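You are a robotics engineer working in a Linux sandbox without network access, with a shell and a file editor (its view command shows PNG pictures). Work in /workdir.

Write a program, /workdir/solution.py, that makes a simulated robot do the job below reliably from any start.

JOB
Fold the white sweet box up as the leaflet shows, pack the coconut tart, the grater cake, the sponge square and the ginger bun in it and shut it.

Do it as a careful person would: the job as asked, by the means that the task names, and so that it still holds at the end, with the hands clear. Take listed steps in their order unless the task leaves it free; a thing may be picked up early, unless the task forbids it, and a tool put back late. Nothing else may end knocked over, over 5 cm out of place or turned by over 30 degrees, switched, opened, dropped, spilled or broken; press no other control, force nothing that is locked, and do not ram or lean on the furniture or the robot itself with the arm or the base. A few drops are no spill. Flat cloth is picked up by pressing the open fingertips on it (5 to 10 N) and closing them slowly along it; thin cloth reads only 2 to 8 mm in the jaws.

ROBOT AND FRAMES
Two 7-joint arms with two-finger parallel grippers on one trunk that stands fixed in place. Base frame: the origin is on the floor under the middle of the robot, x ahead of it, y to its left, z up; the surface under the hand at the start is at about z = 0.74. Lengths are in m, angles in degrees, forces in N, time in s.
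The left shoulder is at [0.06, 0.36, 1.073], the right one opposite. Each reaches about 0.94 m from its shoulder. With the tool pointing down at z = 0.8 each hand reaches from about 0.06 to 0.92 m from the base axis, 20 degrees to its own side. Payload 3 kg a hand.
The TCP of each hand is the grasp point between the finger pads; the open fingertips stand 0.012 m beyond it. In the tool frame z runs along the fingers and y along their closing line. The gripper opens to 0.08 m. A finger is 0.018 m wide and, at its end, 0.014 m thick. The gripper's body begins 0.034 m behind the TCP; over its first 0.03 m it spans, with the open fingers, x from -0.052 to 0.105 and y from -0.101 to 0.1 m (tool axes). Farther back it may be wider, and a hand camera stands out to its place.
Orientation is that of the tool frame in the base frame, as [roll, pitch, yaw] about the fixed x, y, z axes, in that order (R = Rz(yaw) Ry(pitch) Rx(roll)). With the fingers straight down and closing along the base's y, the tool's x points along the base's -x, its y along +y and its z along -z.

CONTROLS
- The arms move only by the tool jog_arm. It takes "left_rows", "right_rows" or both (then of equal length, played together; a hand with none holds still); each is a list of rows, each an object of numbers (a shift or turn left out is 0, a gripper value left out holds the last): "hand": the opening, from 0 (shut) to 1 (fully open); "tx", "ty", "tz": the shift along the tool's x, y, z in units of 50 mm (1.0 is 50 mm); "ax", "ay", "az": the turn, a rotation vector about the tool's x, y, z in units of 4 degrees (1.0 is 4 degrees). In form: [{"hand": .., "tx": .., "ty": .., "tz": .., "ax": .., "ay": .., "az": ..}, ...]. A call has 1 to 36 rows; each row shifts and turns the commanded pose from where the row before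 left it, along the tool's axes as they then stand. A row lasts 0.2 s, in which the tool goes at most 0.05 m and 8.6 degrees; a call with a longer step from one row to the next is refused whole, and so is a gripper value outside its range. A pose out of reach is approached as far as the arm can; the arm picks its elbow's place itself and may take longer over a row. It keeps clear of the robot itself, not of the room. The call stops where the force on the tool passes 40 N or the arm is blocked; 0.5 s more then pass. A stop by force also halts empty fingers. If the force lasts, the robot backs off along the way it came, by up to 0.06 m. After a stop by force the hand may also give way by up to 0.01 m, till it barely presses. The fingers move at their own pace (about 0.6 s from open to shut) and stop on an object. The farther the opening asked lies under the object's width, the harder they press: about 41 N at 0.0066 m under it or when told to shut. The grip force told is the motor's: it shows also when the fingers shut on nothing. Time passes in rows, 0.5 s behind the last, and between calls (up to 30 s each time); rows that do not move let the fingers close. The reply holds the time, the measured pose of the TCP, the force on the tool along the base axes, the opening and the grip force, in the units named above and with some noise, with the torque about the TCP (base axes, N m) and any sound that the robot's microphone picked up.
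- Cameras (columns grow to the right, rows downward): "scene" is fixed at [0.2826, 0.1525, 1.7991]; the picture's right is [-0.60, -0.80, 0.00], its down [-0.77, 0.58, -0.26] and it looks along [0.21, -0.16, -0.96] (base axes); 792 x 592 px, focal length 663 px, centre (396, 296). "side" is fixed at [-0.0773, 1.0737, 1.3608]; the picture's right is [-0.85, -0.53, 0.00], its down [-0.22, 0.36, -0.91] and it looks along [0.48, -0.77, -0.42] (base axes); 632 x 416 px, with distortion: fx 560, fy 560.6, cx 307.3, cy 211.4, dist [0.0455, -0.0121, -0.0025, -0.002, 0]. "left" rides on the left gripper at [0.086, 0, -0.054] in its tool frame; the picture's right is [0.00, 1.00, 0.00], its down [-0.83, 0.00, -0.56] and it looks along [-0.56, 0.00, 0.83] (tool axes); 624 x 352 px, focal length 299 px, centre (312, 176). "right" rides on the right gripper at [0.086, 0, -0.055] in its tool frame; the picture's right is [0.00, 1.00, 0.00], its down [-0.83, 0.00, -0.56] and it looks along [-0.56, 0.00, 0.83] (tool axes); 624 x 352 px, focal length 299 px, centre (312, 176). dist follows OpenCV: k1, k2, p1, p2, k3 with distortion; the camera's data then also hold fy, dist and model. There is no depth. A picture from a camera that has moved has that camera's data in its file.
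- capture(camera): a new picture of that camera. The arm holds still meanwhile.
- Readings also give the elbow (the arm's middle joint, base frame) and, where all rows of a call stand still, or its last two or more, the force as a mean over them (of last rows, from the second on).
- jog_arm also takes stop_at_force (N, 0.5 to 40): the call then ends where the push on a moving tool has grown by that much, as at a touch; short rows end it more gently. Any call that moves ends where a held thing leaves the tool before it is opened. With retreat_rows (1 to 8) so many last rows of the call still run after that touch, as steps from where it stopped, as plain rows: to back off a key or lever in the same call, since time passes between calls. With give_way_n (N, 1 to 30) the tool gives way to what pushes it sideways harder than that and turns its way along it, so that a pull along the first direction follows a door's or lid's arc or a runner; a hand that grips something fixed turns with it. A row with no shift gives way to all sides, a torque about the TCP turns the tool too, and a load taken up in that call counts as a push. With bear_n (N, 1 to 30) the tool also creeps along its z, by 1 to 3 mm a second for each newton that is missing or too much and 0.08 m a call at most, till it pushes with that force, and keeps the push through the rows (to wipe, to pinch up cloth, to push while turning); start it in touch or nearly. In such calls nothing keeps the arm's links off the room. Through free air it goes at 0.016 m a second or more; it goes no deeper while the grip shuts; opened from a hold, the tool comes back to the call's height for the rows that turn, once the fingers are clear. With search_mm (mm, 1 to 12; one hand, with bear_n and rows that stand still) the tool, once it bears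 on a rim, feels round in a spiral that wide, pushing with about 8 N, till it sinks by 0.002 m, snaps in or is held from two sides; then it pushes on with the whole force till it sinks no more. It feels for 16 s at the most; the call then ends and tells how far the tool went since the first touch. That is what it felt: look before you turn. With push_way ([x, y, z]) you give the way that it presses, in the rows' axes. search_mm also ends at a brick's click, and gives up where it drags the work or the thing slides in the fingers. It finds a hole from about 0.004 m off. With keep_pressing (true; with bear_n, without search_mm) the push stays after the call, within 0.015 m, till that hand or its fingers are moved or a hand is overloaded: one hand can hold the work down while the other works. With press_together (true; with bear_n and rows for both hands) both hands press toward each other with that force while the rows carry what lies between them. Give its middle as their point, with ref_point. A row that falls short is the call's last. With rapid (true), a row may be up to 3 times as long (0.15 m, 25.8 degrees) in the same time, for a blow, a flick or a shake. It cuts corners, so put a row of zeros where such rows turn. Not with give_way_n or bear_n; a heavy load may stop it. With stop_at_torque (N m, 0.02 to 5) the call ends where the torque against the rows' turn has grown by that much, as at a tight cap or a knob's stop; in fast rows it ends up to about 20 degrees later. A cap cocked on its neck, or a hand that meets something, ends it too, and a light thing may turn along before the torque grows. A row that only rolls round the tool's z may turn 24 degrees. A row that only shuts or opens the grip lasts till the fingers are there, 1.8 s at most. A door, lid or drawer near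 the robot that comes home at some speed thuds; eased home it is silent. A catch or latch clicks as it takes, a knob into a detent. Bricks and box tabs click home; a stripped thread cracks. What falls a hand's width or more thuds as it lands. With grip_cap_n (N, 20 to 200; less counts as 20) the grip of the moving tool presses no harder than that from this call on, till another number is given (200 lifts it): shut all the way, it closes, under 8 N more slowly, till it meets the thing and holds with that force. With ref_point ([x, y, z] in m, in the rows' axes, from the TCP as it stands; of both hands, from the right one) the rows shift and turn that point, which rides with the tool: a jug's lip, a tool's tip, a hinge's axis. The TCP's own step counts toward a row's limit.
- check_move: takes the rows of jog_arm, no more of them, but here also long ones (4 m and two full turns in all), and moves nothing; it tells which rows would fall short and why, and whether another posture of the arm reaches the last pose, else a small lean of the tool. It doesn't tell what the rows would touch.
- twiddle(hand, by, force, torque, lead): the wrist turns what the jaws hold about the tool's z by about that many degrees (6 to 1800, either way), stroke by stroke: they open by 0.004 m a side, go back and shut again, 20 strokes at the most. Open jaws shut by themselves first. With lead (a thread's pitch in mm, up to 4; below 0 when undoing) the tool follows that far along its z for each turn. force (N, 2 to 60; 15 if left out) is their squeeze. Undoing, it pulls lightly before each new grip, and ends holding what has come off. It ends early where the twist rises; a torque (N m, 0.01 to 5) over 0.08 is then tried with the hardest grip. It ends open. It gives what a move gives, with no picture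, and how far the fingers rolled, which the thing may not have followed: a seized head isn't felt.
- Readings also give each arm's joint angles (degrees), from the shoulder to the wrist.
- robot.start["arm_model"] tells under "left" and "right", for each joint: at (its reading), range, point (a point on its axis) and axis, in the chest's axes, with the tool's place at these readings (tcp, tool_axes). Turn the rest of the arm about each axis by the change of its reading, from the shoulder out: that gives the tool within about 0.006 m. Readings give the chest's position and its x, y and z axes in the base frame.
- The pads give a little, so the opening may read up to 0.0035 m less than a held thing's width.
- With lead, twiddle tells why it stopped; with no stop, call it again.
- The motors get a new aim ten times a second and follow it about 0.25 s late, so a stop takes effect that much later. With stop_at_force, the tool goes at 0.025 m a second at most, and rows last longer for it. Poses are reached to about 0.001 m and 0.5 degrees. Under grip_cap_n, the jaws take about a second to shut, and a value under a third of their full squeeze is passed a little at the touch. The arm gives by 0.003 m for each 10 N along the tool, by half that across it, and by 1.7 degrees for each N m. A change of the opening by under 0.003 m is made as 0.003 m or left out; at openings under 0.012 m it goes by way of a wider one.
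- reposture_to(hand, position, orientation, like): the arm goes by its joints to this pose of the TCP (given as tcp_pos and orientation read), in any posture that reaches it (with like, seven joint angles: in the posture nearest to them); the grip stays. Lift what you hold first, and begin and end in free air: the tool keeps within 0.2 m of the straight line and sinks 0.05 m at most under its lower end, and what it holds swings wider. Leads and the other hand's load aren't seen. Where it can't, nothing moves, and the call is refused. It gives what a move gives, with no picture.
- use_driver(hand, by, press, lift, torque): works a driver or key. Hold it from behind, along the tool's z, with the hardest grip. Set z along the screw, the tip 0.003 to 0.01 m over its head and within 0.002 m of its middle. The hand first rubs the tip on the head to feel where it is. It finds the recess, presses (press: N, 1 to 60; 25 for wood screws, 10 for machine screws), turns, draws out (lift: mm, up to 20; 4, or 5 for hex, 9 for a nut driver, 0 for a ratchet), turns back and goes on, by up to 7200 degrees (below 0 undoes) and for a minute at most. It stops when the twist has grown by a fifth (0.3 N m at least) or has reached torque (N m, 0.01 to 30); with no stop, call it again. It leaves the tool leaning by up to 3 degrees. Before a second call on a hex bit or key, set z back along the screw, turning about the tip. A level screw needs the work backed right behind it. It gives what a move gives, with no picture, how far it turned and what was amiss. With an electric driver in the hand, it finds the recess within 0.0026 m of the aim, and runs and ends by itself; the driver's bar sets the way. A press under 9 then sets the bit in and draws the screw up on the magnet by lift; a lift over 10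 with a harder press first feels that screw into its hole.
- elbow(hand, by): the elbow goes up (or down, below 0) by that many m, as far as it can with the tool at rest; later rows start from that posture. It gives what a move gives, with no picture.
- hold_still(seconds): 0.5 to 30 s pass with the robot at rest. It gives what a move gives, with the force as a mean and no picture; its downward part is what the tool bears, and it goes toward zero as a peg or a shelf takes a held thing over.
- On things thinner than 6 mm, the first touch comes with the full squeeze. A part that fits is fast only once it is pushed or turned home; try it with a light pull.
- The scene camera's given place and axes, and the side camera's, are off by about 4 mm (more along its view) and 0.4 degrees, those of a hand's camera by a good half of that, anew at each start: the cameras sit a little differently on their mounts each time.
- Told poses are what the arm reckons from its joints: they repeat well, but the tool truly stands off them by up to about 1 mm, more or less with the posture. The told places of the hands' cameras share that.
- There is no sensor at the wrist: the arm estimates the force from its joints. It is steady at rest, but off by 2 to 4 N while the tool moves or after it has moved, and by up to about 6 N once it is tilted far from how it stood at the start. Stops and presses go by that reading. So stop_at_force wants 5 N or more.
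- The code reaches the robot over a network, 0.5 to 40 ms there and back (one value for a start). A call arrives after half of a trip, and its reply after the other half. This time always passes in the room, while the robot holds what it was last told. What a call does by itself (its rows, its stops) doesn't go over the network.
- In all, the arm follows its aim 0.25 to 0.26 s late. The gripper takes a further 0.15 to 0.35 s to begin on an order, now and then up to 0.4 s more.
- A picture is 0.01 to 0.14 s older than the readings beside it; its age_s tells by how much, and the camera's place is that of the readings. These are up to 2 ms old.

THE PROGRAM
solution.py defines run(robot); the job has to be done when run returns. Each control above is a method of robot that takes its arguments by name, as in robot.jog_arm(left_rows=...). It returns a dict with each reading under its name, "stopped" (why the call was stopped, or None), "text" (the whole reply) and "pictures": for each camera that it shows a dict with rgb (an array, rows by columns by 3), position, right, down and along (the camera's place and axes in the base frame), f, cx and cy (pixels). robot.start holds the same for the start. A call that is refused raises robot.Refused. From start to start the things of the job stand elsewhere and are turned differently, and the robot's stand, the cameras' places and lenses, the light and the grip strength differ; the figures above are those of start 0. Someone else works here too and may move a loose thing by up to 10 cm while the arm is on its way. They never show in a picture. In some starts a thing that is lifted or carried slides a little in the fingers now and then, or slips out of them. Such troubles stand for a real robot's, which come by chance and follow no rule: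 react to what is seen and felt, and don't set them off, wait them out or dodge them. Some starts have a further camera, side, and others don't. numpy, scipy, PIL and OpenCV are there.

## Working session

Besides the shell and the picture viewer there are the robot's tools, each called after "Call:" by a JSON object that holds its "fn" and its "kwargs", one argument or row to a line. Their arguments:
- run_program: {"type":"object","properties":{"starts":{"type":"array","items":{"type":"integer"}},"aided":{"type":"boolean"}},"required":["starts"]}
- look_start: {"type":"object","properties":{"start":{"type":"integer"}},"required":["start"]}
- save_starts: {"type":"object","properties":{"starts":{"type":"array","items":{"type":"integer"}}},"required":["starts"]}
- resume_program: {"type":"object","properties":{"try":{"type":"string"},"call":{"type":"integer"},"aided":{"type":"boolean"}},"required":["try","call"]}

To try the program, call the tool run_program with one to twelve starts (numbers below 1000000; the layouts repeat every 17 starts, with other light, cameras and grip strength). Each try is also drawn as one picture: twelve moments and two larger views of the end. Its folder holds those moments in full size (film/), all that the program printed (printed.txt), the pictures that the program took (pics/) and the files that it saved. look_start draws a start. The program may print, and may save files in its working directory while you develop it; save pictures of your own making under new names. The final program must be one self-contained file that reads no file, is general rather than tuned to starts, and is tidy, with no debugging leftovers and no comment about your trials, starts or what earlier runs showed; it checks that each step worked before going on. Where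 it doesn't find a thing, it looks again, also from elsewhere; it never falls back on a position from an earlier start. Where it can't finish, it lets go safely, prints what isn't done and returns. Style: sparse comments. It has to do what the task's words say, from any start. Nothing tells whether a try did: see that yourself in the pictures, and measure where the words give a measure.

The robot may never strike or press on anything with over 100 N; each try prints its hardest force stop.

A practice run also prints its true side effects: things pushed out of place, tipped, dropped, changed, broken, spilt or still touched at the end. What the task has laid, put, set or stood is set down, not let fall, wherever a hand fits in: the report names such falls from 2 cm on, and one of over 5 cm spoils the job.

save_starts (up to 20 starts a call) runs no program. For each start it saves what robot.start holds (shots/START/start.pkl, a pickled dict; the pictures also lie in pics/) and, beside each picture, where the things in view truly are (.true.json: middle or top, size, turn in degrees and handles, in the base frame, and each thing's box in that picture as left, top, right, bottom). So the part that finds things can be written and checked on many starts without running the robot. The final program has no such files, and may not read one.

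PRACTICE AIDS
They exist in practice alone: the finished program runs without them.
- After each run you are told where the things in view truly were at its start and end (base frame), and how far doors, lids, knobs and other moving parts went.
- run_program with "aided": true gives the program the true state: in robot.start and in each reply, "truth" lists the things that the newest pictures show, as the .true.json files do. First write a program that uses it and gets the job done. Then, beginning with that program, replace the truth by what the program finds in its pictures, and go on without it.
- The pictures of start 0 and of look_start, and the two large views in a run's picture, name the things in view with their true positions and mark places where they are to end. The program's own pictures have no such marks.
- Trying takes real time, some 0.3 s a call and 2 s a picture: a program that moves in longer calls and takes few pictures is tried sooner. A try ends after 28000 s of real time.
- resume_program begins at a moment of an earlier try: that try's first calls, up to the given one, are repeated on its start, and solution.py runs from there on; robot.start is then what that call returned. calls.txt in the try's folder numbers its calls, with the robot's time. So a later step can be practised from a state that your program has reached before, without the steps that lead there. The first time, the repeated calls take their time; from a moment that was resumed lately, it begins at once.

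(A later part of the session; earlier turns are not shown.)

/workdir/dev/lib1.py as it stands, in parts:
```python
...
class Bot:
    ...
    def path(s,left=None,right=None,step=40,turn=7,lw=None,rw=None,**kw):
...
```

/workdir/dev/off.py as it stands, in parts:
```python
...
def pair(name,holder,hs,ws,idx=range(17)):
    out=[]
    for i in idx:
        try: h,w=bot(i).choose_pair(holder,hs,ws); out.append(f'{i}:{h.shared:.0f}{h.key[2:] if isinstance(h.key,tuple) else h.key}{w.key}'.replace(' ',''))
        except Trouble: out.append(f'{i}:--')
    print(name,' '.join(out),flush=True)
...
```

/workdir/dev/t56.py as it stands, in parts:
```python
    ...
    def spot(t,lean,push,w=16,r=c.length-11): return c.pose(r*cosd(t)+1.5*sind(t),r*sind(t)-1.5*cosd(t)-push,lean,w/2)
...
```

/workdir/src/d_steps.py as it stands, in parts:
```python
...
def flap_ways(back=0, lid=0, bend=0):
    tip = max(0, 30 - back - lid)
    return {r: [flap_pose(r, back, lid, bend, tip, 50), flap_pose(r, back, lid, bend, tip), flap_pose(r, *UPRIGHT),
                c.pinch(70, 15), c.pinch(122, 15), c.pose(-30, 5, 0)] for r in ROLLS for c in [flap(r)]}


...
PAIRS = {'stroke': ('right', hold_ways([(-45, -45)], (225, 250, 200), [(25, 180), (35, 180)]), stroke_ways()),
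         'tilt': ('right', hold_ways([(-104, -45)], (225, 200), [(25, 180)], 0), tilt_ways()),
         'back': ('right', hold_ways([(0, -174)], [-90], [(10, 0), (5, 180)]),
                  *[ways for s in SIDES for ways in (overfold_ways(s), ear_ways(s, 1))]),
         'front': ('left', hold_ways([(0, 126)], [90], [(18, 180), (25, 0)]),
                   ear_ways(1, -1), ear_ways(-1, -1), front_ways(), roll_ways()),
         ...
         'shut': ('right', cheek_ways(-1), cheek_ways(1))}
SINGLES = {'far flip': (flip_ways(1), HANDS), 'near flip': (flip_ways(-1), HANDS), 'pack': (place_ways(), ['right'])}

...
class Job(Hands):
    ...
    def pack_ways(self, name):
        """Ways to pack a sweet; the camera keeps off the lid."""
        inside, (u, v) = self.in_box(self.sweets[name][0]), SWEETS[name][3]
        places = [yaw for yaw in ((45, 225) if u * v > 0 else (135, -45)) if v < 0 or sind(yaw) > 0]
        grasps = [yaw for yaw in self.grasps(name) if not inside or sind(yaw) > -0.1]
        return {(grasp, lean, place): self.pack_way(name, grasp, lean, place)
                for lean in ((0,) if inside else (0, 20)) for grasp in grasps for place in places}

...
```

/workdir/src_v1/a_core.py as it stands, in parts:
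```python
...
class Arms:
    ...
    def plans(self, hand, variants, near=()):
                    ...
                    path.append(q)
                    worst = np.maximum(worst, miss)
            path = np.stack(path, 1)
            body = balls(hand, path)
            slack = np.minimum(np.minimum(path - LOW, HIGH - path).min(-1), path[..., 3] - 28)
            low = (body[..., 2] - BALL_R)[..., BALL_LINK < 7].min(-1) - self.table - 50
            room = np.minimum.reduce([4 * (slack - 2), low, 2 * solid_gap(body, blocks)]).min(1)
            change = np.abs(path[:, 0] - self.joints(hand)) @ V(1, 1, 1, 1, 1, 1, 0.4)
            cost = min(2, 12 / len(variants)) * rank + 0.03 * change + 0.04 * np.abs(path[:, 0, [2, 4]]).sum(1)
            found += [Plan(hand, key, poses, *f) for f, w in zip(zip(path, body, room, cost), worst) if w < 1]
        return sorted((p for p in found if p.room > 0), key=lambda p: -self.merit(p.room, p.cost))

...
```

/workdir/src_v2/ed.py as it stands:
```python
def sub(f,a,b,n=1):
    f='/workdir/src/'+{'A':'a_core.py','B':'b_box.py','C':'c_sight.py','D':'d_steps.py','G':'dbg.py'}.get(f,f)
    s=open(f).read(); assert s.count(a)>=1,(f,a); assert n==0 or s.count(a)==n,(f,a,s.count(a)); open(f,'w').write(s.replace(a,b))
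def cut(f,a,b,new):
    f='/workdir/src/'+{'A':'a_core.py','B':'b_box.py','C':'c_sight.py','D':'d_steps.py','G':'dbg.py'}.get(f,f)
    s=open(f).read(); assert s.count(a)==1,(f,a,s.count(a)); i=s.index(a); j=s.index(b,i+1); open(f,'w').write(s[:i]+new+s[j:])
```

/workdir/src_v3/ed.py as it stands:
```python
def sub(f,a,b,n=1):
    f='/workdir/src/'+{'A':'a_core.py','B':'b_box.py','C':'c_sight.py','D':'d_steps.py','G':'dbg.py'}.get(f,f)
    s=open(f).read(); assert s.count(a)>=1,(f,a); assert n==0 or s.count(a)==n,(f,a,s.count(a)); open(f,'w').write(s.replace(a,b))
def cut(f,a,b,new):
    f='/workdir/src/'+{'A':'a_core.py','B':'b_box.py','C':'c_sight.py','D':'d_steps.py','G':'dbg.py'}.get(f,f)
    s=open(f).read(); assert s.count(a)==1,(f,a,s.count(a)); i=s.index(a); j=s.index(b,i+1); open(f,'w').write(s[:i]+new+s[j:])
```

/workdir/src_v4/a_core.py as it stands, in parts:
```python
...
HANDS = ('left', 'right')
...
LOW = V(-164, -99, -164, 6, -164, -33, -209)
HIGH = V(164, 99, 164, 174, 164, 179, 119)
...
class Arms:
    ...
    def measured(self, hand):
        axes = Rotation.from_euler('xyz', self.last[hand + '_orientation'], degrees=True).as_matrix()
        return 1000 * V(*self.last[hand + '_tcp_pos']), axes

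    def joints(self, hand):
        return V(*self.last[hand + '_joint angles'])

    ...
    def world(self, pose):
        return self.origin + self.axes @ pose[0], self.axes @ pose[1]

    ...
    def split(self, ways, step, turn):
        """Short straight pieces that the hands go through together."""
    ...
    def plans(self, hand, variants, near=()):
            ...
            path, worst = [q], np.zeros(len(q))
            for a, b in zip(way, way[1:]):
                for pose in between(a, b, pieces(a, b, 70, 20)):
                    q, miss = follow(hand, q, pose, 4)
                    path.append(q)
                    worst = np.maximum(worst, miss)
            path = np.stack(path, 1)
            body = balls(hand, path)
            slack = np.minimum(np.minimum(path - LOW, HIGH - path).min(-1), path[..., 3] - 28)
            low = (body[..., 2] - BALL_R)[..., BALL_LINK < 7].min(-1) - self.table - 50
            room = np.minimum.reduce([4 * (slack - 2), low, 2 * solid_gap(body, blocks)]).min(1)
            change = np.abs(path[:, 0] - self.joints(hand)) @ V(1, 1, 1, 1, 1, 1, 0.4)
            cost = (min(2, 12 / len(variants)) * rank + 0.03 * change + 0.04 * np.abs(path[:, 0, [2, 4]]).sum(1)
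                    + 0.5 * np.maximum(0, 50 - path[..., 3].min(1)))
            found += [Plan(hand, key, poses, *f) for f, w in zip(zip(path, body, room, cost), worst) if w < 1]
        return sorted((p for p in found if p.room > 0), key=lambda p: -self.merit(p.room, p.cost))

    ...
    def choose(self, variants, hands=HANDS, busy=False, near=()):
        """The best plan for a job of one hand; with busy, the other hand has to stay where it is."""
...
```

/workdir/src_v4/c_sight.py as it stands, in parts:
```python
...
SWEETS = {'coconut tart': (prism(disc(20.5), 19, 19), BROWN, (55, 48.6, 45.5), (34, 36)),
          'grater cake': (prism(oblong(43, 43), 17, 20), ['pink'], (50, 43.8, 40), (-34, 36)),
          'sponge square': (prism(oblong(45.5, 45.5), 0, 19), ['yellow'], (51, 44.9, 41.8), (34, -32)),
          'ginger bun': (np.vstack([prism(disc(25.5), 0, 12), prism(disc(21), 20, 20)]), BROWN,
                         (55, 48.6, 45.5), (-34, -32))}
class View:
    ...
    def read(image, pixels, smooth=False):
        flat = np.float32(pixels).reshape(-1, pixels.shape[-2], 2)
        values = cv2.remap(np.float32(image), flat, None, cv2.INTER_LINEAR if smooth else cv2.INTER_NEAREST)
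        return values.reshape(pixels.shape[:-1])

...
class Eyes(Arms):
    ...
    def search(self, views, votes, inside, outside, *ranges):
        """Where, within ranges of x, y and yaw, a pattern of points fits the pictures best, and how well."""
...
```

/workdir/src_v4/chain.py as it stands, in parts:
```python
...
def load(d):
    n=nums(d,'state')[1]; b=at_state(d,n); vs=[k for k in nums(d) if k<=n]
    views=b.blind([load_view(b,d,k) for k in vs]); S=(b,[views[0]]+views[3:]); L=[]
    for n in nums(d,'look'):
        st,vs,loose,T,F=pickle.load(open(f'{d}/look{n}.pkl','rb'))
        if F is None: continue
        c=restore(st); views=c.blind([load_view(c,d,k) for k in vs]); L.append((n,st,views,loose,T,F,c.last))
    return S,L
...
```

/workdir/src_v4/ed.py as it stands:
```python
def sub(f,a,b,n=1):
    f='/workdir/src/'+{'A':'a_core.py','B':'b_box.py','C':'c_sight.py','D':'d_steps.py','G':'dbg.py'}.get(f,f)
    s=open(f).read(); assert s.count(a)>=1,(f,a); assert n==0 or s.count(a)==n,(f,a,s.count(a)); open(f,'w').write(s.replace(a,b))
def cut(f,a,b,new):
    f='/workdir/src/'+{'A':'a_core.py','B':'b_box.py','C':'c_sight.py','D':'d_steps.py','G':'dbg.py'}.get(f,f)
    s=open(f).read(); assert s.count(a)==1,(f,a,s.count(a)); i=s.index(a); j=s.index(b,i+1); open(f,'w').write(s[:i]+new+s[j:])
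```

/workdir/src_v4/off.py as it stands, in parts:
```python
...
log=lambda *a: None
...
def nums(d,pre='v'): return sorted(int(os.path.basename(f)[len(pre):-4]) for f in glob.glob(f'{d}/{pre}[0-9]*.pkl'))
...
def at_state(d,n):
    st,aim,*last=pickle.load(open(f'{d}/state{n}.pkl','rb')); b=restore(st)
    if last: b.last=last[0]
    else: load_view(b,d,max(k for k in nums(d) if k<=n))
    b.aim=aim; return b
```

```bash
cd /workdir; sed -n '/== fold_lid_in/,$p' runs/157_start103/log.txt | sed -E 's/(LB|RB|LF|RF|IW|WT|FW|LS|RS)\??=[0-9.-]+ //g' | cut -c1-220 | head -60
```

```text
680 == fold_lid_in t=1004
680 make_room shut 0.2s
682 plan l (20, 0) room 70
686 look slr d3 sh0.99 [496. 152.  20.] err[-1.2  0.4 -0.2] WT=90(83) BW=43(44)~1.2 LID=20(20)~1.4 1.1s
686 plan r 22 room 23
691 plan l 15 room 23
695 look slr d1 sh0.98 [496. 153.  20.] err[-1.   0.6  0.3]  0.6s
698 squeezed l[ 92. 170. 168.] e[-0.2 -0.5 -0.4] w0.0/19 r[-93. 170. 167.] e[-0.1  0.2  0.2] w0.0/21 BW=42 RW=92 FL=100 LID=20 LW=88 box[-0.2 -0.6  1. ] -0 t0
699 path l[ 92.  99. 181.] e[ 0.3  0.2 -0.5] w0.0/18 r[-93.  99. 181.] e[-0.4  0.5 -0.1] w0.0/21 BW=62 RW=91 FL=100 LID=24 LW=89 box[ 0.4 -1.9  1. ] -0 t0
700 path l[ 92.  44. 170.] e[ 0.4 -0.4 -0.1] w0.0/19 r[-93.  44. 168.] e[-0.3  0.1 -0.2] w0.0/21 BW=75 RW=91 FL=100 LID=33 LW=90 box[ 0.1 -2.8  2. ] -0 t0
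701 path l[ 92.   8. 146.] e[-0.2 -0.6 -0.1] w0.0/20 r[-93.   8. 145.] e[-0.4  0.1  0.3] w0.0/21 BW?=75 RW=91 FL=100 LID=42 LW=91 box[ 0.1 -2.8  1. ] -0 t0
702 path l[ 92. -16. 117.] e[ 0.4 -0.3  0.4] w0.0/18 r[-93. -15. 117.] e[0.1 0.3 1.2] w0.0/21 BW?=75 RW=90 FL=100 LID=52 LW=91 box[ 0.4 -1.9  1. ] -0 t0
703 path l[ 92. -29.  83.] e[-0.1 -0.5 -0.1] w0.0/19 r[-93. -28.  82.] e[-0.2  0.7  0.8] w0.0/21 BW?=75 RW=90 FL=100 LID=66 LW=90 box[ 0.4 -1.9  1. ] -0 t0
704 path l[ 92. -31.  69.] e[-0.1 -0.3 -0. ] w0.0/19 r[-93. -31.  68.] e[-0.   0.6  0.6] w0.0/21 BW?=75 RW=90 FL=100 LID=72 LW=91 box[ 0.1 -2.8  1. ] -0 t0
705 set l[ 92. -31.  69.] e[ 0.  -0.4 -0.1] w0.0/19 r[-93. -31.  68.] e[-0.   0.6  0.6] w0.0/21 BW?=75 RW=90 FL=100 LID=72 LW=91 box[ 0.1 -2.8  1. ] -0 t0
710 look slr d3 sh0.99 [497. 150.  20.] err[-0.4 -0.4 -0.2] WT=90(83) IW=90(96) BW=90~0.6 LID=71(72)~5.8 RW=90(87)~15.0 LW=90(87)~15.0 1.6s
710 == shut_lid t=1054
710 plan r 0 room 59
715 look rs d1 sh0.99 [496. 149.  20.] err[-0.6 -1.  -0.3] WT=90(83) IW=90(96) 0.5s
719 pressed r[ -0. -49.  62.] e[-0.4 -0.1  1. ] w0.0/21 BW?=90 RW=88 FL=100 LID=91 LW=88 box[ 0.6 -0.2  1. ] 0 t0
720 plan r (20, -15) room 156
723 look rs d1 sh0.99 [496. 149.  20.] err[-0.8  0.5 -0.3] WT=90(83) IW=90(96) LID=77(91)~0.8 FL=92(100) 0.7s
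723 TROUBLE the lid rests at 77 degrees
723 halt l[176. 485. 335.] e[-0.2 -0.2 -0.6] w0.0/19 r[-79. -60. 168.] e[-0.  -0.2  0.7] w0.0/21 BW?=90 RW?=88 FL=100 LID=91 LW=88 box[ 0.6 -0.8  1. ] 0 t0
727 repost right [ 29.9  -0.4 -23.2 129.   -1.7  41.4 -11.9] [  9.8  -0.3  -3.  128.8  -1.8  41.5 -11.6]
729 plan l (-40, 0) room 45
731 plan r (50, 0) room 214
733 repost right [ -7.6  -0.3  14.1 121.4   0.3  56.6 -28.4] [ 11.1  -0.4  -4.5 121.7  -0.1  56.3 -28.1]
735 look slr d0 sh0.99 [496. 149.  20.] err[-0.8  0.3 -0.4] WT=90(83) IW=90(96) LID=84(91) FL=92(100) 0.2s
735 == shut_lid t=1099
735 plan r 0 room 59
738 look rs d1 sh0.99 [496. 149.  20.] err[-1.5 -0.3 -0.5] WT=90(83) IW=90(96) LID=85(91) FL=92(100) 0.4s
742 pressed r[ -1. -49.  61.] e[-0.6 -1.   0.9] w0.0/21 BW?=90 RW=88 FL=100 LID=91 LW=88 box[ 1.5 -0.3  1. ] 0 t0
743 plan r (20, -15) room 155
746 look rs d1 sh0.99 [496. 149.  20.] err[-1.1  0.5 -0.2] WT=90(83) IW=90(96) LID=78(91)~0.8 FL=92(100) 0.7s
746 TROUBLE the lid rests at 78 degrees
746 halt l[177. 484. 335.] e[ 0.1 -0.8 -0.4] w0.0/19 r[-80. -59. 168.] e[0.2 0.  0.4] w0.0/21 BW?=90 RW?=88 FL=100 LID=91 LW=88 box[ 0.9 -0.8  1. ] 0 t0
749 repost right [ 24.1  -0.3 -17.5 128.8  -2.   41.7 -11.3] [  6.6  -0.3   0.1 128.9  -2.5  41.5 -10.9]
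751 plan l (-40, 0) room 45
753 plan r (50, 0) room 214
755 repost right [-11.7  -0.5  18.3 121.7  -0.1  56.2 -28.2] [  4.7  -0.5   2.  121.8  -0.2  56.2 -28.3]
757 look slr d0 sh0.99 [496. 149.  20.] err[-0.9  0.4 -0.4] WT=90(83) IW=90(96) LID=84(91) FL=92(100) 0.2s
757 == shut_lid t=1132
757 plan r 0 room 59
760 look rs d1 sh0.99 [496. 149.  20.] err[-1.5 -0.2 -0.4] WT=90(83) IW=90(96) LID=85(91) FL=92(100) 0.5s
764 pressed r[ -0. -48.  60.] e[-0.   0.2 -0.2] w0.0/21 BW?=90 RW=88 FL=100 LID=92 LW=88 box[ 1.5 -0.3  1. ] 0 t0
765 plan r (20, -15) room 155
768 look rs d1 sh0.99 [496. 150.  20.] err[-0.8  0.7 -0.2] WT=90(83) IW=90(96) LID=77(92)~0.8 FL=92(100) 0.7s
768 TROUBLE the lid rests at 77 degrees
768 halt l[177. 484. 336.] e[ 0.4 -0.8 -0.1] w0.0/19 r[-81. -59. 168.] e[-0.3  0.4  0.3] w0.0/21 BW?=90 RW?=88 FL=100 LID=92 LW=88 box[ 0.6 -0.9  1. ] 0 t0
771 repost right [ 22.6  -0.3 -15.9 128.9  -2.5  41.6 -11. ] [  5.8  -0.3   1.  128.8  -2.8  41.6 -10.8]
773 plan l (-40, 0) room 45
775 plan r (50, 0) room 214
777 repost right [-12.1  -0.4  18.6 121.6  -0.1  56.3 -28. ] [  4.5  -0.4   2.2 121.7  -0.2  56.2 -28.1]
779 look slr d0 sh0.99 [496. 149.  20.] err[-0.8  0.4 -0.4] WT=90(83) IW=90(96) LID=84(92) FL=92(100) 0.2s
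779 == shut_lid t=1166
779 plan r 0 room 59
782 look rs d1 sh0.99 [496. 149.  20.] err[-1.5 -0.1 -0.4] WT=90(83) IW=90(96) LID=85(92) FL=92(100) 0.5s
786 pressed r[ -0. -48.  61.] e[-0.   0.4  0.4] w0.0/21 BW?=90 RW=88 FL=100 LID=92 LW=88 box[ 1.4 -0.4  1. ] 0 t0
787 plan r (20, -15) room 156
```

```bash
cd /workdir; sed -n '/== pack grater/,$p' runs/157_start106/log.txt | sed -E 's/(LB|RB|LF|RF|IW|WT|FW|LS|RS)\??=[0-9.-]+ //g' | cut -c1-200 | head -50; echo; sed -n '/== fold_lid_parts/,$p' runs/157_start108/log.txt | sed -E 's/(LB|RB|LF|RF|IW|WT|FW|LS|RS)\??=[0-9.-]+ //g' | cut -c1-330 | head -40
```

```text
586 == pack grater cake t=837
586 plan r (np.float64(-18.734512096470212), 0, 135) room 56
  find grater cake [ 609.5 -199.     1.2] 1.0 0.93 0.02
589 sweet ('grater cake', array([ -62.1, -316.2,   12. ]), array([-2.5,  1. ]), 0, 0.762, 0)
  find grater cake [ 608.5 -199.    -1.2] 1.0 0.92 0.07
597 take 50 50.0 0.03333333333333333
602 take 43.8 44.0 0.26666666666666666
603 jog_arm TEXT [] STOP stopped in row 1 (right hand): the held thing left the tool; the commanded pose is now the measured one
604 jog_arm TEXT [] STOP stopped in row 1 (right hand): the held thing left the tool; the commanded pose is now the measured one
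609 take 40 41.4 3.8333333333333335
612 keep 41.4 4.166666666666667
616 keep 41.4 4.033333333333333
617 jog_arm TEXT [] STOP stopped in row 16 (right hand): the held thing left the tool; the commanded pose is now the measured one
620 look rs d1 sh0.96 [560. 120.  20.] err[ 0.1  0.4 -0. ] WT=90(83) IW=90(96) 0.4s
623 keep 40.4 0.06666666666666667
628 TROUBLE the grater cake is not between the jaws
628 halt l[115. 363. 179.] e[ 0.3 -0.7 -0.2] w0.0/17 r[-34.  36. 111.] e[0.2 0.3 0.5] w54.4/0 BW=44 FL?=100 LW=61 LID=20 RW?=61 box[-0.2 -0.3  1. ] -0 t0
635 plan l (-40, 0) room 88
637 plan r (50, 0) room 221
639 repost right [ -9.9   1.8  13.5 118.9  -0.8  56.7 -31.1] [  6.8   1.6  -3.5 119.    0.   56.7 -31.7]
641 look slr d1 sh0.99 [561. 120.  20.] err[ 0.7 -0.  -0.1] WT=90(83) IW=90(96) 0.2s
641 == pack grater cake t=905
642 repost right [ 19.8   1.8 -16.7 119.1   0.8  56.7 -32.3] [  3.4   1.7  -0.1 119.   -0.1  56.9 -31.6]
  find sponge square [ 608. -279.  -11.] 1.79 0.92 0.01
  find ginger bun [ 603.  -363.   -38.8] 2.0 0.89 0.02
  find grater cake [543.5  57.  -11.2] 0.67 0.33 0.0
646 plan l (np.float64(148.8152183884677), 0, 135) room 56
  find sponge square [ 608. -278.   -7.] 1.83 0.92 0.02
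  find ginger bun [ 604. -361.  -60.] 2.0 0.89 0.01
  find grater cake [543.   55.   36.2] 0.67 0.32 0.0
657 plan r (np.float64(16.315218388467706), 0, 135) room 56
  find sponge square [ 607.5 -279.   -11.5] 1.83 0.91 0.01
  find ginger bun [ 602.  -363.5  -42.5] 2.0 0.89 0.02
  find grater cake [543.  55.  -8.] 0.67 0.32 0.01
666 plan l (np.float64(152.0652183884677), 0, 135) room 56
  find sponge square [ 607.5 -279.    -7. ] 1.83 0.91 0.0
  find ginger bun [ 602.  -363.   -57.5] 2.0 0.89 0.01
  find grater cake [540.  54.  42.] 0.67 0.32 0.0
677 plan r (np.float64(22.065218388467706), 0, 135) room 56
  find sponge square [ 607.5 -278.5   83. ] 1.83 0.92 0.01
  find ginger bun [ 603.  -363.   -59.5] 2.0 0.88 0.02
  find grater cake [544.   56.   -5.2] 0.67 0.33 0.01
686 plan l (np.float64(154.8152183884677), 0, 135) room 56
  find sponge square [ 608.  -279.    -5.8] 1.83 0.91 0.0
  find ginger bun [ 604.  -361.   -57.5] 2.0 0.88 0.01
  find grater cake [544.  56. -20.] 0.67 0.33 0.0
697 plan r (np.float64(50.065218388467706), 0, 135) room 56
  find sponge square [ 608.  -278.5  -12. ] 1.83 0.91 0.02
  find ginger bun [ 602. -363.  -62.] 2.0 0.88 0.02
  find grater cake [540.  54.  42.] 0.67 0.32 0.0

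372 == fold_lid_parts t=534
372 make_room lid 0.6s
372 plan r (0, 0) room 42
375 look rs d2 sh0.94 [564. 272. -20.] err[0.9 0.3 0.1] WT=90(84) IW=90(95) 0.5s
379 seize r[  0. -83.  39.] e[ 0.2  0.3 -0.6] w9.3/34 LW?=1.1 RW?=0.4 box[-1.1  0.4  2. ] -0 t0
379 == fold_flap t=540
379 plan l 0 room 42
383 look lr d1 sh0.95 [563. 273. -20.] err[ 0.5 -0.2 -0. ] WT=90(84) IW=90(96) 0.3s
385 jog_arm TEXT ['left hand out of reach, approached as far as the arm can: row 1 (row 1: the arm is stretched; short by 0.005 m and 1.0 degrees)'] STOP None
386 jog_arm TEXT ['left hand out of reach, approached as far as the arm can: row 1 (row 1: the arm is stretched; short by 0.006 m and 1.0 degrees)'] STOP None
387 jog_arm TEXT ['left hand out of reach, approached as far as the arm can: row 1 (row 1: the arm is stretched; short by 0.005 m and 1.0 degrees)'] STOP None
388 jog_arm TEXT ['left hand out of reach, approached as far as the arm can: row 1 (row 1: the arm is stretched; short by 0.004 m and 0.0 degrees)'] STOP None
389 jog_arm TEXT ['left hand out of reach, approached as far as the arm can: row 1 (row 1: the arm is stretched; short by 0.004 m and 0.0 degrees)'] STOP None
390 jog_arm TEXT ['left hand out of reach, approached as far as the arm can: row 1 (row 1: the arm is stretched; short by 0.005 m and 0.0 degrees)'] STOP None
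391 jog_arm TEXT ['left hand out of reach, approached as far as the arm can: row 1 (row 1: the arm is stretched; short by 0.004 m and 0.0 degrees)'] STOP None
392 jog_arm TEXT ['left hand out of reach, approached as far as the arm can: row 1 (row 1: the arm is stretched; short by 0.004 m and 0.0 degrees)'] STOP None
393 jog_arm TEXT ['left hand out of reach, approached as far as the arm can: row 1 (row 1: the arm is stretched; short by 0.004 m and 0.0 degrees)'] STOP None
394 jog_arm TEXT ['left hand out of reach, approached as far as the arm can: row 1 (row 1: the arm is stretched; short by 0.004 m and 0.0 degrees)'] STOP None
394 TROUBLE a pose was out of reach
394 halt l[ -4. 328. 256.] e[0. 0. 0.] w76.2/0 r[   0. -104.   65.] e[ 0.3 -0.  -0.8] w9.3/34 LW?=1.1 LID=-1.3 RW?=0.4 box[ -1.5 -12.   73. ] -0 t29
395 jog_arm TEXT ['left hand out of reach, approached as far as the arm can: row 1 (row 1: the arm is stretched; short by 0.004 m and 0.0 degrees)'] STOP None
396 jog_arm TEXT ['left hand out of reach, approached as far as the arm can: row 1 (row 1: the arm is stretched; short by 0.004 m and 0.0 degrees)'] STOP None
397 jog_arm TEXT ['left hand out of reach, approached as far as the arm can: row 1 (row 1: the arm is stretched; short by 0.004 m and 0.0 degrees)'] STOP None
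398 jog_arm TEXT ['left hand out of reach, approached as far as the arm can: row 1 (row 1: the arm is stretched; short by 0.003 m and 0.0 degrees)'] STOP None
399 jog_arm TEXT ['left hand out of reach, approached as far as the arm can: row 1 (row 1: the arm is stretched; short by 0.004 m and 0.0 degrees)'] STOP None
399 TROUBLE a pose was out of reach
399 halt l[ -6. 331. 259.] e[0. 0. 0.] w76.2/0 r[   0. -104.   65.] e[ 0.3 -0.  -0.8] w9.3/33 LW?=1.1 LID=-1.3 RW?=0.4 box[ -1.5 -12.   73. ] -0 t29
400 jog_arm TEXT ['left hand out of reach, approached as far as the arm can: row 1 (row 1: the arm is stretched; short by 0.004 m and 0.0 degrees)'] STOP None
401 jog_arm TEXT ['left hand out of reach, approached as far as the arm can: row 1 (row 1: the arm is stretched; short by 0.004 m and 0.0 degrees)'] STOP None
402 jog_arm TEXT ['left hand out of reach, approached as far as the arm can: row 1 (row 1: the arm is stretched; short by 0.004 m and 0.0 degrees)'] STOP None
403 jog_arm TEXT ['left hand out of reach, approached as far as the arm can: row 1 (row 1: the arm is stretched; short by 0.004 m and 0.0 degrees)'] STOP None
404 jog_arm TEXT ['left hand out of reach, approached as far as the arm can: row 1 (row 1: the arm is stretched; short by 0.004 m and 0.0 degrees)'] STOP None
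404 TROUBLE a pose was out of reach
404 halt l[ -9. 334. 261.] e[0. 0. 0.] w76.2/0 r[   0. -104.   65.] e[ 0.6 -0.1 -0.8] w9.3/34 LW?=1.1 LID=-1.3 RW?=0.4 box[ -1.5 -12.   73. ] -0 t29
405 jog_arm TEXT ['left hand out of reach, approached as far as the arm can: row 1 (row 1: the arm is stretched; short by 0.005 m and 0.0 degrees)'] STOP None
406 jog_arm TEXT ['left hand out of reach, approached as far as the arm can: row 1 (row 1: the arm is stretched; short by 0.005 m and 0.0 degrees)'] STOP None
407 jog_arm TEXT ['left hand out of reach, approached as far as the arm can: row 1 (row 1: the arm is stretched; short by 0.005 m and 0.0 degrees)'] STOP None
408 jog_arm TEXT ['left hand out of reach, approached as far as the arm can: row 1 (row 1: the arm is stretched; short by 0.005 m and 0.0 degrees)'] STOP None
409 jog_arm TEXT ['left hand out of reach, approached as far as the arm can: row 1 (row 1: the arm is stretched; short by 0.005 m and 0.0 degrees)'] STOP None
409 TROUBLE a pose was out of reach
```

```bash
cd /workdir; sed -n '376,388p' runs/157_start108/calls.txt | cut -c1-330; cat > /tmp/r.py <<'E'
exec(open('/workdir/src/off.py').read())
d='/workdir/runs/157_start108'
for n in nums(d):
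    if 370<n<420:
        last,c,_=pickle.load(open(f'{d}/v{n}.pkl','rb')); print(n,c,last['left_joint angles'],last['left_tcp_pos'],last['left_orientation'])
for n in nums(d,'state'):
    if 370<n<420:
        b=at_state(d,n); print('state',n,b.joints('left'),b.measured('left')[0])
b=at_state(d,379); b.barred={h:[] for h in HANDS}
P=b.choose(flap_ways(*[b.angles[k] for k in ('back','lid','flap')]),['left'],True)
print(P.key,P.room); print(P.path); print([b.world(p)[0] for p in P.poses])
E
python /tmp/r.py
```

```text
376 537.0 s jog_arm
377 538.1 s hold_still
378 539.2 s jog_arm
379 540.4 s jog_arm
380 542.4 s reposture_to
381 544.4 s reposture_to
382 544.4 s capture
383 544.5 s capture
384 547.6 s jog_arm
385 549.1 s jog_arm
386 550.0 s jog_arm
387 550.9 s jog_arm
388 551.6 s jog_arm
374 right [-72.5, 61.8, 67.3, 117.2, -50.8, 56.1, -87.4] [0.6081, 0.3983, 0.8209] [180.0, 18.0, 70.2]
375 scene [-72.5, 61.8, 67.3, 117.2, -50.8, 56.1, -87.4] [0.6081, 0.3983, 0.8209] [180.0, 18.0, 70.2]
382 left [-52.1, 70.2, 55.3, 41.9, -0.8, 118.5, -27.4] [0.6733, 0.5747, 1.0065] [-120.5, 0.0, 160.3]
383 right [-52.1, 70.2, 55.3, 41.9, -0.8, 118.5, -27.4] [0.6733, 0.5747, 1.0065] [-120.5, 0.0, 160.3]
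state 372 [-72.5  61.9  67.3 117.2 -50.8  56.1 -87.4] [608.2 398.3 820.8]
state 379 [-72.5  61.8  67.3 117.2 -50.8  56.1 -87.4] [608.1 398.3 820.9]
0 42.4440568602014
[[-51.7  69.9  54.1  41.7   0.2 118.7 -27.8]
 [-60.5  62.8  55.9  66.3   1.8 104.7 -28.8]
 [-67.2  46.8  59.4  92.3  -1.1  84.7 -28.4]
 [-70.4  32.5  64.3 109.8  -3.2  68.8 -24.8]
 [-71.2  18.2  70.  122.3  -4.8  56.6 -18.3]
 [-66.4  26.6  61.6 119.4 -11.7  54.8 -18.6]
 [-63.1  34.3  54.8 114.8 -16.7  54.1 -20.2]
 [-60.5  41.8  49.3 108.6 -20.2  54.4 -22.7]
 [-58.2  49.5  44.9 100.7 -22.5  55.7 -25.9]
 [-55.9  57.6  41.3  90.7 -23.8  58.2 -29.9]
 [-50.2  48.4  34.2 102.9 -35.7  42.  -16.8]
 [-37.3  41.6  21.1 109.8 -53.2  31.3   4.3]
 [-20.8  38.6   6.7 112.3 -75.2  30.6  31.3]
 [-31.5  40.7  15.9 111.6 -53.3  28.4   7.5]
 [-42.7  45.5  27.1 108.1 -34.8  34.8 -13.1]]
[array([ 672.8,  574.6, 1006.6]), array([658.2, 534. , 981.3]), array([597.4, 365.3, 988.8]), array([669.2, 564.5, 778.3]), array([658.2, 534.2, 774.9]), array([654.7, 524.4, 758.5])]
```

```bash
cd /workdir; grep -h -o "(row [0-9]*: [^;]*;" runs/1[0-9][0-9]_*/log.txt | sed 's/row [0-9]*//' | sort | uniq -c; grep -l "is stretched" runs/*/log.txt | tr '\n' ' '; cat > solution.py <<'E'
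import numpy as np
def run(robot):
    for hand in ('left','right'):
        for k in range(40):
            r=robot.jog_arm(**{hand+'_rows':[{'tx':-1.0 if k<5 else -0.1}]})
            short='out of reach' in r['text']
            if k>4 and (short or r[hand+'_joint angles'][3]<56): print(hand,k,r[hand+'_joint angles'][3],r[hand+'_tcp_pos'],short)
            if short: break
E
```

```text
      1 (: joint 7 at its end (1 is at the shoulder);
     35 (: the arm is stretched;
runs/109_start6/log.txt runs/147_start57/log.txt runs/157_start108/log.txt 
```

Call:
{"fn": "run_program", "kwargs": {
  "starts": [4]
}}

```text
start 4: the program ran to its end; ended at 25 s after 27 calls; force stops 0; side effects: none; picture: runs/158_start4/film.png
truly, at the start (base frame, m): white sweet box middle [0.65, 0.253, 0.741], turned 14.0 degrees; coconut tart middle [0.616, -0.118, 0.762], turned 177.0 degrees; white sweet box inside top [0.65, 0.254, 0.743], turned 14.0 degrees; grater cake middle [0.612, -0.2, 0.762], turned -179.0 degrees; sponge square middle [0.607, -0.282, 0.762], turned 172.0 degrees; ginger bun middle [0.602, -0.364, 0.762], turned 177.0 degrees; cooling board middle [0.609, -0.241, 0.746], turned 177.0 degrees; white sweet box left front ear middle [0.574, 0.118, 0.741], turned to -0.0 degrees (shut 90.0, open 0.0); white sweet box left side middle [0.547, 0.227, 0.741], turned to 0.0 degrees (shut 90.0, open 0.0); white sweet box front wall middle [0.677, 0.144, 0.741], turned to -0.0 degrees (shut 90.0, open 0.0); white sweet box wall top middle [0.683, 0.117, 0.741], turned to -0.0 degrees (shut 90.0, open 0.0); white sweet box inner wall middle [0.69, 0.091, 0.741], turned to 0.0 degrees (shut 90.0, open 0.0); white sweet box left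 back ear middle [0.521, 0.335, 0.741], turned to 0.0 degrees (shut 90.0, open 0.0); white sweet box right front ear middle [0.78, 0.168, 0.741], turned to -0.0 degrees (shut 90.0, open 0.0); white sweet box back wall middle [0.624, 0.361, 0.741], turned to -0.0 degrees (shut 90.0, open 0.0); white sweet box right side middle [0.754, 0.278, 0.741], turned to 0.0 degrees (shut 90.0, open 0.0)
truly, at the end (base frame, m): white sweet box middle [0.65, 0.253, 0.741], turned 14.0 degrees; coconut tart middle [0.616, -0.118, 0.762], turned 177.0 degrees; white sweet box inside top [0.65, 0.254, 0.743], turned 14.0 degrees; grater cake middle [0.612, -0.2, 0.762], turned -179.0 degrees; sponge square middle [0.607, -0.282, 0.762], turned 172.0 degrees; ginger bun middle [0.602, -0.364, 0.762], turned 177.0 degrees; leaflet middle [0.918, 0.064, 0.873], turned -99.0 degrees; white sweet box right front ear middle [0.78, 0.168, 0.741], turned to -0.0 degrees (shut 90.0, open 0.0); white sweet box inner wall middle [0.69, 0.091, 0.741], turned to 0.0 degrees (shut 90.0, open 0.0); white sweet box wall top middle [0.683, 0.117, 0.741], turned to -0.0 degrees (shut 90.0, open 0.0); white sweet box front wall middle [0.677, 0.144, 0.741], turned to -0.0 degrees (shut 90.0, open 0.0); cooling board middle [0.609, -0.241, 0.746], turned 177.0 degrees; white sweet box right side middle [0.754, 0.278, 0.741], turned to 0.0 degrees (shut 90.0, open 0.0); white sweet box left front ear middle [0.574, 0.118, 0.741], turned to -0.0 degrees (shut 90.0, open 0.0); white sweet box left side middle [0.547, 0.227, 0.741], turned to 0.0 degrees (shut 90.0, open 0.0); white sweet box right back ear middle [0.727, 0.385, 0.741], turned to 0.0 degrees (shut 90.0, open 0.0)
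truly, parts that move: white sweet box left front ear turns from 90 (shut) to 0 (open) degrees: -0 at the start, -0 to -0 on the way, -0 at the end; white sweet box left side turns from 90 (shut) to 0 (open) degrees: 0 at the start, 0 to 0 on the way, 0 at the end; white sweet box front wall turns from 90 (shut) to 0 (open) degrees: -0 at the start, -0 to -0 on the way, -0 at the end; white sweet box wall top turns from 90 (shut) to 0 (open) degrees: -0 at the start, -0 to -0 on the way, -0 at the end; white sweet box inner wall turns from 90 (shut) to 0 (open) degrees: 0 at the start, 0 to 0 on the way, 0 at the end; white sweet box left back ear turns from 90 (shut) to 0 (open) degrees: 0 at the start, 0 to 0 on the way, 0 at the end; white sweet box right front ear turns from 90 (shut) to 0 (open) degrees: -0 at the start, -0 to -0 on the way, -0 at the end; white sweet box back wall turns from 90 (shut) to 0 (open) degrees: -0 at the start, -0 to -0 on the way, -0 at the end
left 5 51.6 [0.7839, 0.1109, 1.0523] False
left 6 47.7 [0.7892, 0.1105, 1.0527] False
left 7 42.8 [0.7948, 0.1106, 1.0529] False
left 8 36.4 [0.7995, 0.111, 1.053] False
left 9 30.1 [0.8031, 0.1112, 1.052] False
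left 10 30.1 [0.8031, 0.1111, 1.0521] True
right 9 55.2 [0.8288, -0.2733, 0.9944] False
right 10 52.1 [0.8334, -0.2738, 0.9945] False
right 11 48.3 [0.8385, -0.2737, 0.9947] False
right 12 43.5 [0.8439, -0.2742, 0.9939] False
right 13 35.6 [0.8493, -0.2734, 0.9951] False
right 14 23.9 [0.8523, -0.2744, 0.9938] False
right 15 23.9 [0.8525, -0.2742, 0.9939] True
```

```bash
cd /workdir; for d in 109_start6 147_start57; do grep -B4 -A6 -m1 "is stretched" runs/$d/log.txt | sed -E 's/(LB|RB|LF|RF|IW|WT|FW|LS|RS)\??=[0-9.-]+ //g' | cut -c1-200; done; cat > solution.py <<'E'
import numpy as np
def run(robot):
    s=robot.start
    print(s['left_joint angles'],s['left_tcp_pos'],s['left_orientation'],s['left_elbow'])
    for rows in ([{}],[{'tz':0.1}],[{'tz':0.3}],[{'tz':1.0}],[{'tz':-0.1}]):
        print(rows,robot.check_move(left_rows=rows)['text'][:300])
    for rows in ([{}],[{'hand':0.5}],[{'tz':0.3}],[{'tz':0.3},{'tz':0.3}],[{'tz':-0.3}],[{'tz':-0.3}],[{'tz':-0.3}]):
        r=robot.jog_arm(left_rows=rows)
        print(rows,r['left_joint angles'],r['left_tcp_pos'],[l for l in r['text'].split('\n') if 'reach' in l])
E
```

```text
343 seize r[  0. -83.  40.] e[0.4 0.7 0. ] w9.2/38 box[-0.   0.2  2. ] 0 t0
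343 == fold_flap t=474
343 plan l 0 room 40
347 look lr d1 sh0.95 [563. 272. -21.] err[ 0.4  0.7 -0.3] WT=90(82) IW=90(99) LB=93(87) 0.3s
349 jog_arm TEXT ['left hand out of reach, approached as far as the arm can: row 1 (row 1: the arm is stretched; short by 0.008 m and 2.0 degrees)'] STOP None
349 TROUBLE a pose was out of reach
349 halt l[ -2. 324. 260.] e[0. 0. 0.] w75.9/0 r[  -0. -103.   66.] e[-0.4  0.3 -0.4] w9.2/38 box[ -0.  -12.5  73. ] -0 t29
356 plan l (-40, 0) room 132
358 plan r (50, 0) room 170
362 look slr d11 sh0.99 [559. 261. -21.] err[0.4 0.3 0.2] WT=90(81) IW=90(98) BW=0(-0)~1.1 LID=0~1.5 FL=2~1.9 LB=95(87) 0.8s
362 == fold_lid_parts t=505
497 flip r[  -0. -156.   55.] e[-0.1 -0.7  0.6] w2.2/39 LW?=1.1 LID=0.4 RW=0.6 box[0.7 0.6 1. ] 0 t0
499 front up r[ -0. -79. 101.] e[-0.6 -1.3  0.6] w2.2/39 LW?=1.1 LID=0.4 RW=0.6 box[0.7 0.6 2. ] 0 t0
499 TROUBLE injected at front up
499 halt l[  1. 130.  17.] e[1.4 1.7 7.1] w69.9/0 r[ -0. -79. 101.] e[-0.6 -1.3  0.6] w2.2/39 LW?=1.1 LID=0.4 RW=0.6 box[0.7 0.6 2. ] 0 t0
501 jog_arm TEXT ['right hand out of reach, approached as far as the arm can: row 3 (row 3: the arm is stretched; short by 0.006 m and 0.0 degrees)'] STOP None
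502 jog_arm TEXT ['right hand out of reach, approached as far as the arm can: row 1 (row 1: the arm is stretched; short by 0.005 m and 0.0 degrees)'] STOP None
503 jog_arm TEXT ['right hand out of reach, approached as far as the arm can: row 1 (row 1: the arm is stretched; short by 0.004 m and 0.0 degrees)'] STOP None
504 jog_arm TEXT ['right hand out of reach, approached as far as the arm can: row 1 (row 1: the arm is stretched; short by 0.003 m and 0.0 degrees)'] STOP None
511 repost left [-43.7  -5.1   8.5 125.    0.9  55.1 -35.7] [-35.  -5.   0. 125.   0.  55. -35.]
512 plan l (-40, 0) room 131
514 plan r (50, 0) room 169
```

Call:
{"fn": "resume_program", "kwargs": {
  "try": "157_start108",
  "call": 384,
  "aided": true
}}

```text
start 108: the program ran to its end; ended at 555 s after 12 calls; force stops 0; side effects: sweet box front is still touched; sweet box inner is still touched; picture: runs/159_start108/film.png
truly, at the start (base frame, m): white sweet box middle [0.603, 0.341, 0.741], turned 6.0 degrees; coconut tart middle [0.766, 0.051, 0.762], turned 108.0 degrees; white sweet box inside top [0.603, 0.343, 0.743], turned 6.0 degrees; grater cake middle [0.688, 0.026, 0.762], turned 112.0 degrees; sponge square middle [0.61, 0.0, 0.762], turned 103.0 degrees; ginger bun middle [0.532, -0.026, 0.762], turned 108.0 degrees; white sweet box left back ear middle [0.487, 0.441, 0.741], turned to 0.0 degrees (shut 90.0, open 0.0); white sweet box left side middle [0.498, 0.33, 0.741], turned to 0.0 degrees (shut 90.0, open 0.0); white sweet box back wall middle [0.592, 0.452, 0.741], turned to -0.0 degrees (shut 90.0, open 0.0); white sweet box left lid wing middle [0.485, 0.551, 0.741], turned to 0.0 degrees (shut 90.0, open 0.0); white sweet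 box lid middle [0.581, 0.557, 0.741], turned to 0.0 degrees (shut 90.0, open 0.0); white sweet box left front ear middle [0.509, 0.219, 0.741], turned to -0.0 degrees (shut 90.0, open 0.0); white sweet box right back ear middle [0.697, 0.462, 0.741], turned to 0.0 degrees (shut 90.0, open 0.0); white sweet box right side middle [0.709, 0.352, 0.741], turned to 0.0 degrees (shut 90.0, open 0.0); white sweet box front wall middle [0.615, 0.231, 0.741], turned to -0.0 degrees (shut 90.0, open 0.0); white sweet box wall top middle [0.618, 0.203, 0.741], turned to -0.0 degrees (shut 90.0, open 0.0)
truly, at the end (base frame, m): white sweet box middle [0.559, 0.261, 0.813], turned -20.0 degrees; coconut tart middle [0.766, 0.051, 0.762], turned 108.0 degrees; white sweet box inside top [0.559, 0.262, 0.815], turned -20.0 degrees; grater cake middle [0.688, 0.026, 0.762], turned 112.0 degrees; sponge square middle [0.61, 0.0, 0.762], turned 103.0 degrees; ginger bun middle [0.532, -0.026, 0.762], turned 108.0 degrees; white sweet box wall top middle [0.526, 0.17, 0.816], turned to 82.0 degrees (shut 90.0, open 0.0); white sweet box inner wall middle [0.531, 0.184, 0.797], turned to 98.4 degrees (shut 90.0, open 0.0); white sweet box front wall middle [0.529, 0.179, 0.793], turned to 89.6 degrees (shut 90.0, open 0.0); white sweet box right front ear middle [0.579, 0.163, 0.795], turned to 89.6 degrees (shut 90.0, open 0.0); white sweet box left front ear middle [0.48, 0.2, 0.795], turned to 89.6 degrees (shut 90.0, open 0.0); white sweet box lid flap middle [0.657, 0.527, 0.959], turned to 0.0 degrees (shut 90.0, open 0.0); white sweet box right side middle [0.632, 0.222, 0.834], turned to 89.1 degrees (shut 90.0, open 0.0); white sweet box left side middle [0.478, 0.279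, 0.834], turned to 89.1 degrees (shut 90.0, open 0.0); white sweet box lid middle [0.625, 0.442, 0.913], turned to -0.4 degrees (shut 90.0, open 0.0); white sweet box right back ear middle [0.632, 0.301, 0.875], turned to 87.4 degrees (shut 90.0, open 0.0)
truly, parts that move: white sweet box left back ear turns from 90 (shut) to 0 (open) degrees: 0 at the start, -36.2 to 154.7 on the way, 87.4 at the end; white sweet box left side turns from 90 (shut) to 0 (open) degrees: 0 at the start, -0.1 to 150.4 on the way, 89.1 at the end; white sweet box back wall turns from 90 (shut) to 0 (open) degrees: -0 at the start, -1 to 3.9 on the way, 0.1 at the end; white sweet box left lid wing turns from 90 (shut) to 0 (open) degrees: 0 at the start, 0 to 1.4 on the way, 1.1 at the end; white sweet box lid turns from 90 (shut) to 0 (open) degrees: 0 at the start, -1.3 to 0.4 on the way, -0.4 at the end; white sweet box left front ear turns from 90 (shut) to 0 (open) degrees: -0 at the start, -35.7 to 115.3 on the way, 89.6 at the end; white sweet box right back ear turns from 90 (shut) to 0 (open) degrees: 0 at the start, -28.7 to 154.8 on the way, 87.4 at the end; white sweet box right side turns from 90 (shut) to 0 (open) degrees: 0 at the start, 0 to 148.5 on the way, 89.1 at the end
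[-51.6, 70.3, 54.6, 41.2, -0.3, 118.8, -27.7] [0.6736, 0.5748, 1.0062] [-120.4, 0.1, 160.2] [0.3081, 0.5641, 1.134]
[{}] every row is in reach
[{'tz': 0.1}] every row is in reach
[{'tz': 0.3}] every row is in reach
[{'tz': 1.0}] every row is in reach
[{'tz': -0.1}] every row is in reach
[{}] [-51.6, 70.3, 54.6, 41.2, -0.3, 118.8, -27.7] [0.6736, 0.5748, 1.0062] []
[{'hand': 0.5}] [-51.6, 70.4, 54.6, 41.2, -0.3, 118.8, -27.7] [0.6736, 0.5748, 1.0061] []
[{'tz': 0.3}] [-55.4, 67.3, 55.2, 51.2, 0.5, 113.5, -28.0] [0.6691, 0.5629, 0.9987] []
[{'tz': 0.3}, {'tz': 0.3}] [-59.8, 63.4, 55.8, 63.8, 1.5, 106.0, -28.7] [0.661, 0.542, 0.9851] []
[{'tz': -0.3}] [-58.1, 64.8, 55.3, 59.1, 1.4, 109.0, -28.5] [0.6641, 0.5504, 0.9902] []
[{'tz': -0.3}] [-55.7, 66.7, 54.7, 52.3, 1.0, 112.9, -28.3] [0.6686, 0.5622, 0.9982] []
[{'tz': -0.3}] [-51.4, 70.0, 53.8, 41.2, 0.4, 118.7, -27.9] [0.6738, 0.5747, 1.0059] []
```

```bash
cd /workdir; PYTHONPATH=src python - <<'E'
from ed import *
sub('A','''            slack = np.minimum(np.minimum(path - LOW, HIGH - path).min(-1), path[..., 3] - 28)
''','''            slack = np.minimum(path - LOW, HIGH - path).min(-1)
            spare = np.interp(path[..., 3], (32, 41, 48, 70), (0, 4, 16, 60))
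''')
sub('A',"np.minimum.reduce([4 * (slack - 2), low,","np.minimum.reduce([4 * (slack - 2), spare, low,")
sub('A','''            cost = (min(2, 12 / len(variants)) * rank + 0.03 * change + 0.04 * np.abs(path[:, 0, [2, 4]]).sum(1)
                    + 0.5 * np.maximum(0, 50 - path[..., 3].min(1)))
''','''            cost = min(2, 12 / len(variants)) * rank + 0.03 * change + 0.04 * np.abs(path[:, 0, [2, 4]]).sum(1)
''')
E
cat > /tmp/r.py <<'E'
import sys
src=sys.argv[1]
exec(open('/workdir/src/off.py').read().replace('/workdir/src/','/workdir/%s/'%src))
import re
seen=set()
for f in sorted(glob.glob('/workdir/runs/1[2-5]*/log.txt'))[::-1]:
    d=os.path.dirname(f); lay=int(d.split('start')[1])%17; L=open(f).read()
    m=re.search(r'(\d+) == fold_side 1',L); m2=re.search(r'(\d+) == pack ',L)
    if not m or not m2 or lay in seen or not L.startswith('0 == survey'): continue
    try: b=at_state(d,int(m[1])); c=at_state(d,int(m2[1]))
    except Exception as e: continue
    seen.add(lay); b.barred={h:[] for h in HANDS}
    out=[]
    for st in ('far flip','stroke'):
        try:
            P=b.pair(st) if st in PAIRS else [b.choose(*SINGLES[st])]
            out.append((round(P[0].room),[round(p.path[:,3].min()) for p in P]))
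        except Trouble: out.append(None)
    for name in SWEETS:
        try: P=c.choose(c.pack_ways(name), near=('board', *SWEETS)); out.append((round(P.room),round(P.path[:,3].min())))
        except Exception as e: out.append(None)
    print('%2d'%lay,d[-8:],b.spot.round(),out,flush=True)
E
(python /tmp/r.py src | sort -n > /tmp/new.txt &  python /tmp/r.py src_v4 | sort -n > /tmp/old.txt; wait); cat /tmp/new.txt; diff /tmp/new.txt /tmp/old.txt | grep '^>'
```

```text
 0 start102 [534. 142.   5.] [(30, [87]), (24, [123, 111]), (56, 73), (56, 92), (56, 82), (56, 101)]
 1 start103 [382. 224. -16.] [(39, [125]), (30, [124, 143]), (56, 80), (56, 98), (56, 90), (56, 106)]
 2 _start36 [519. 190.  50.] [(30, [117]), (30, [109, 132]), (56, 73), (56, 92), (56, 82), (56, 93)]
 3 start105 [501. 207.  -7.] [(49, [98]), (30, [118, 120]), (56, 73), (56, 92), (56, 83), (56, 101)]
 4 start106 [651. 253.  14.] [(12, [47]), (30, [86, 89]), (56, 74), (56, 92), (56, 83), (56, 102)]
 5 _start56 [615. 233. -31.] [(46, [63]), (30, [90, 93]), (56, 73), (56, 82), (56, 83), (56, 84)]
 6 _start57 [604. 342.   6.] [(49, [72]), (30, [75, 101]), (40, 60), (56, 75), (56, 74), (56, 95)]
 7 start109 [593. 155.  24.] [None, (30, [112, 104]), (56, 74), (56, 94), (56, 83), (56, 101)]
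 9 _start60 [637. 156.  10.] [(6, [42]), (30, [107, 87]), (48, 64), (56, 93), (56, 82), (56, 101)]
10 _start27 [635. 219.   5.] [(10, [50]), (30, [97, 90]), (56, 73), (56, 93), (56, 82), (56, 70)]
11 _start28 [574. 114.  11.] [(30, [73]), (30, [123, 102]), (56, 74), (56, 92), (56, 82), (56, 101)]
12 _start63 [571. 195.  19.] [None, (30, [111, 110]), (56, 73), (56, 93), (56, 105), (56, 101)]
13 _start30 [598. 218.  11.] [(30, [73]), (30, [104, 102]), (56, 73), (56, 92), (56, 78), (56, 70)]
14 _start31 [565. 171.  41.] [(30, [99]), (30, [109, 118]), (56, 74), (56, 93), (56, 82), (56, 90)]
15 _start32 [601. 177.  -2.] [(44, [62]), (30, [110, 96]), (56, 74), (56, 92), (56, 82), (36, 58)]
16 _start33 [609. 233. -19.] [(46, [63]), (30, [98, 94]), (44, 62), (56, 83), (56, 70), (56, 74)]
>  5 _start56 [615. 233. -31.] [(49, [63]), (30, [90, 93]), (56, 73), (56, 82), (56, 83), (56, 84)]
>  6 _start57 [604. 342.   6.] [(49, [72]), (30, [75, 101]), (56, 60), (56, 75), (56, 74), (56, 95)]
>  9 _start60 [637. 156.  10.] [(30, [42]), (30, [107, 87]), (56, 64), (56, 93), (56, 82), (56, 101)]
> 15 _start32 [601. 177.  -2.] [(46, [62]), (30, [110, 96]), (56, 74), (56, 92), (56, 82), (56, 58)]
> 16 _start33 [609. 233. -19.] [(49, [63]), (30, [98, 94]), (56, 62), (56, 83), (56, 70), (56, 74)]
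```

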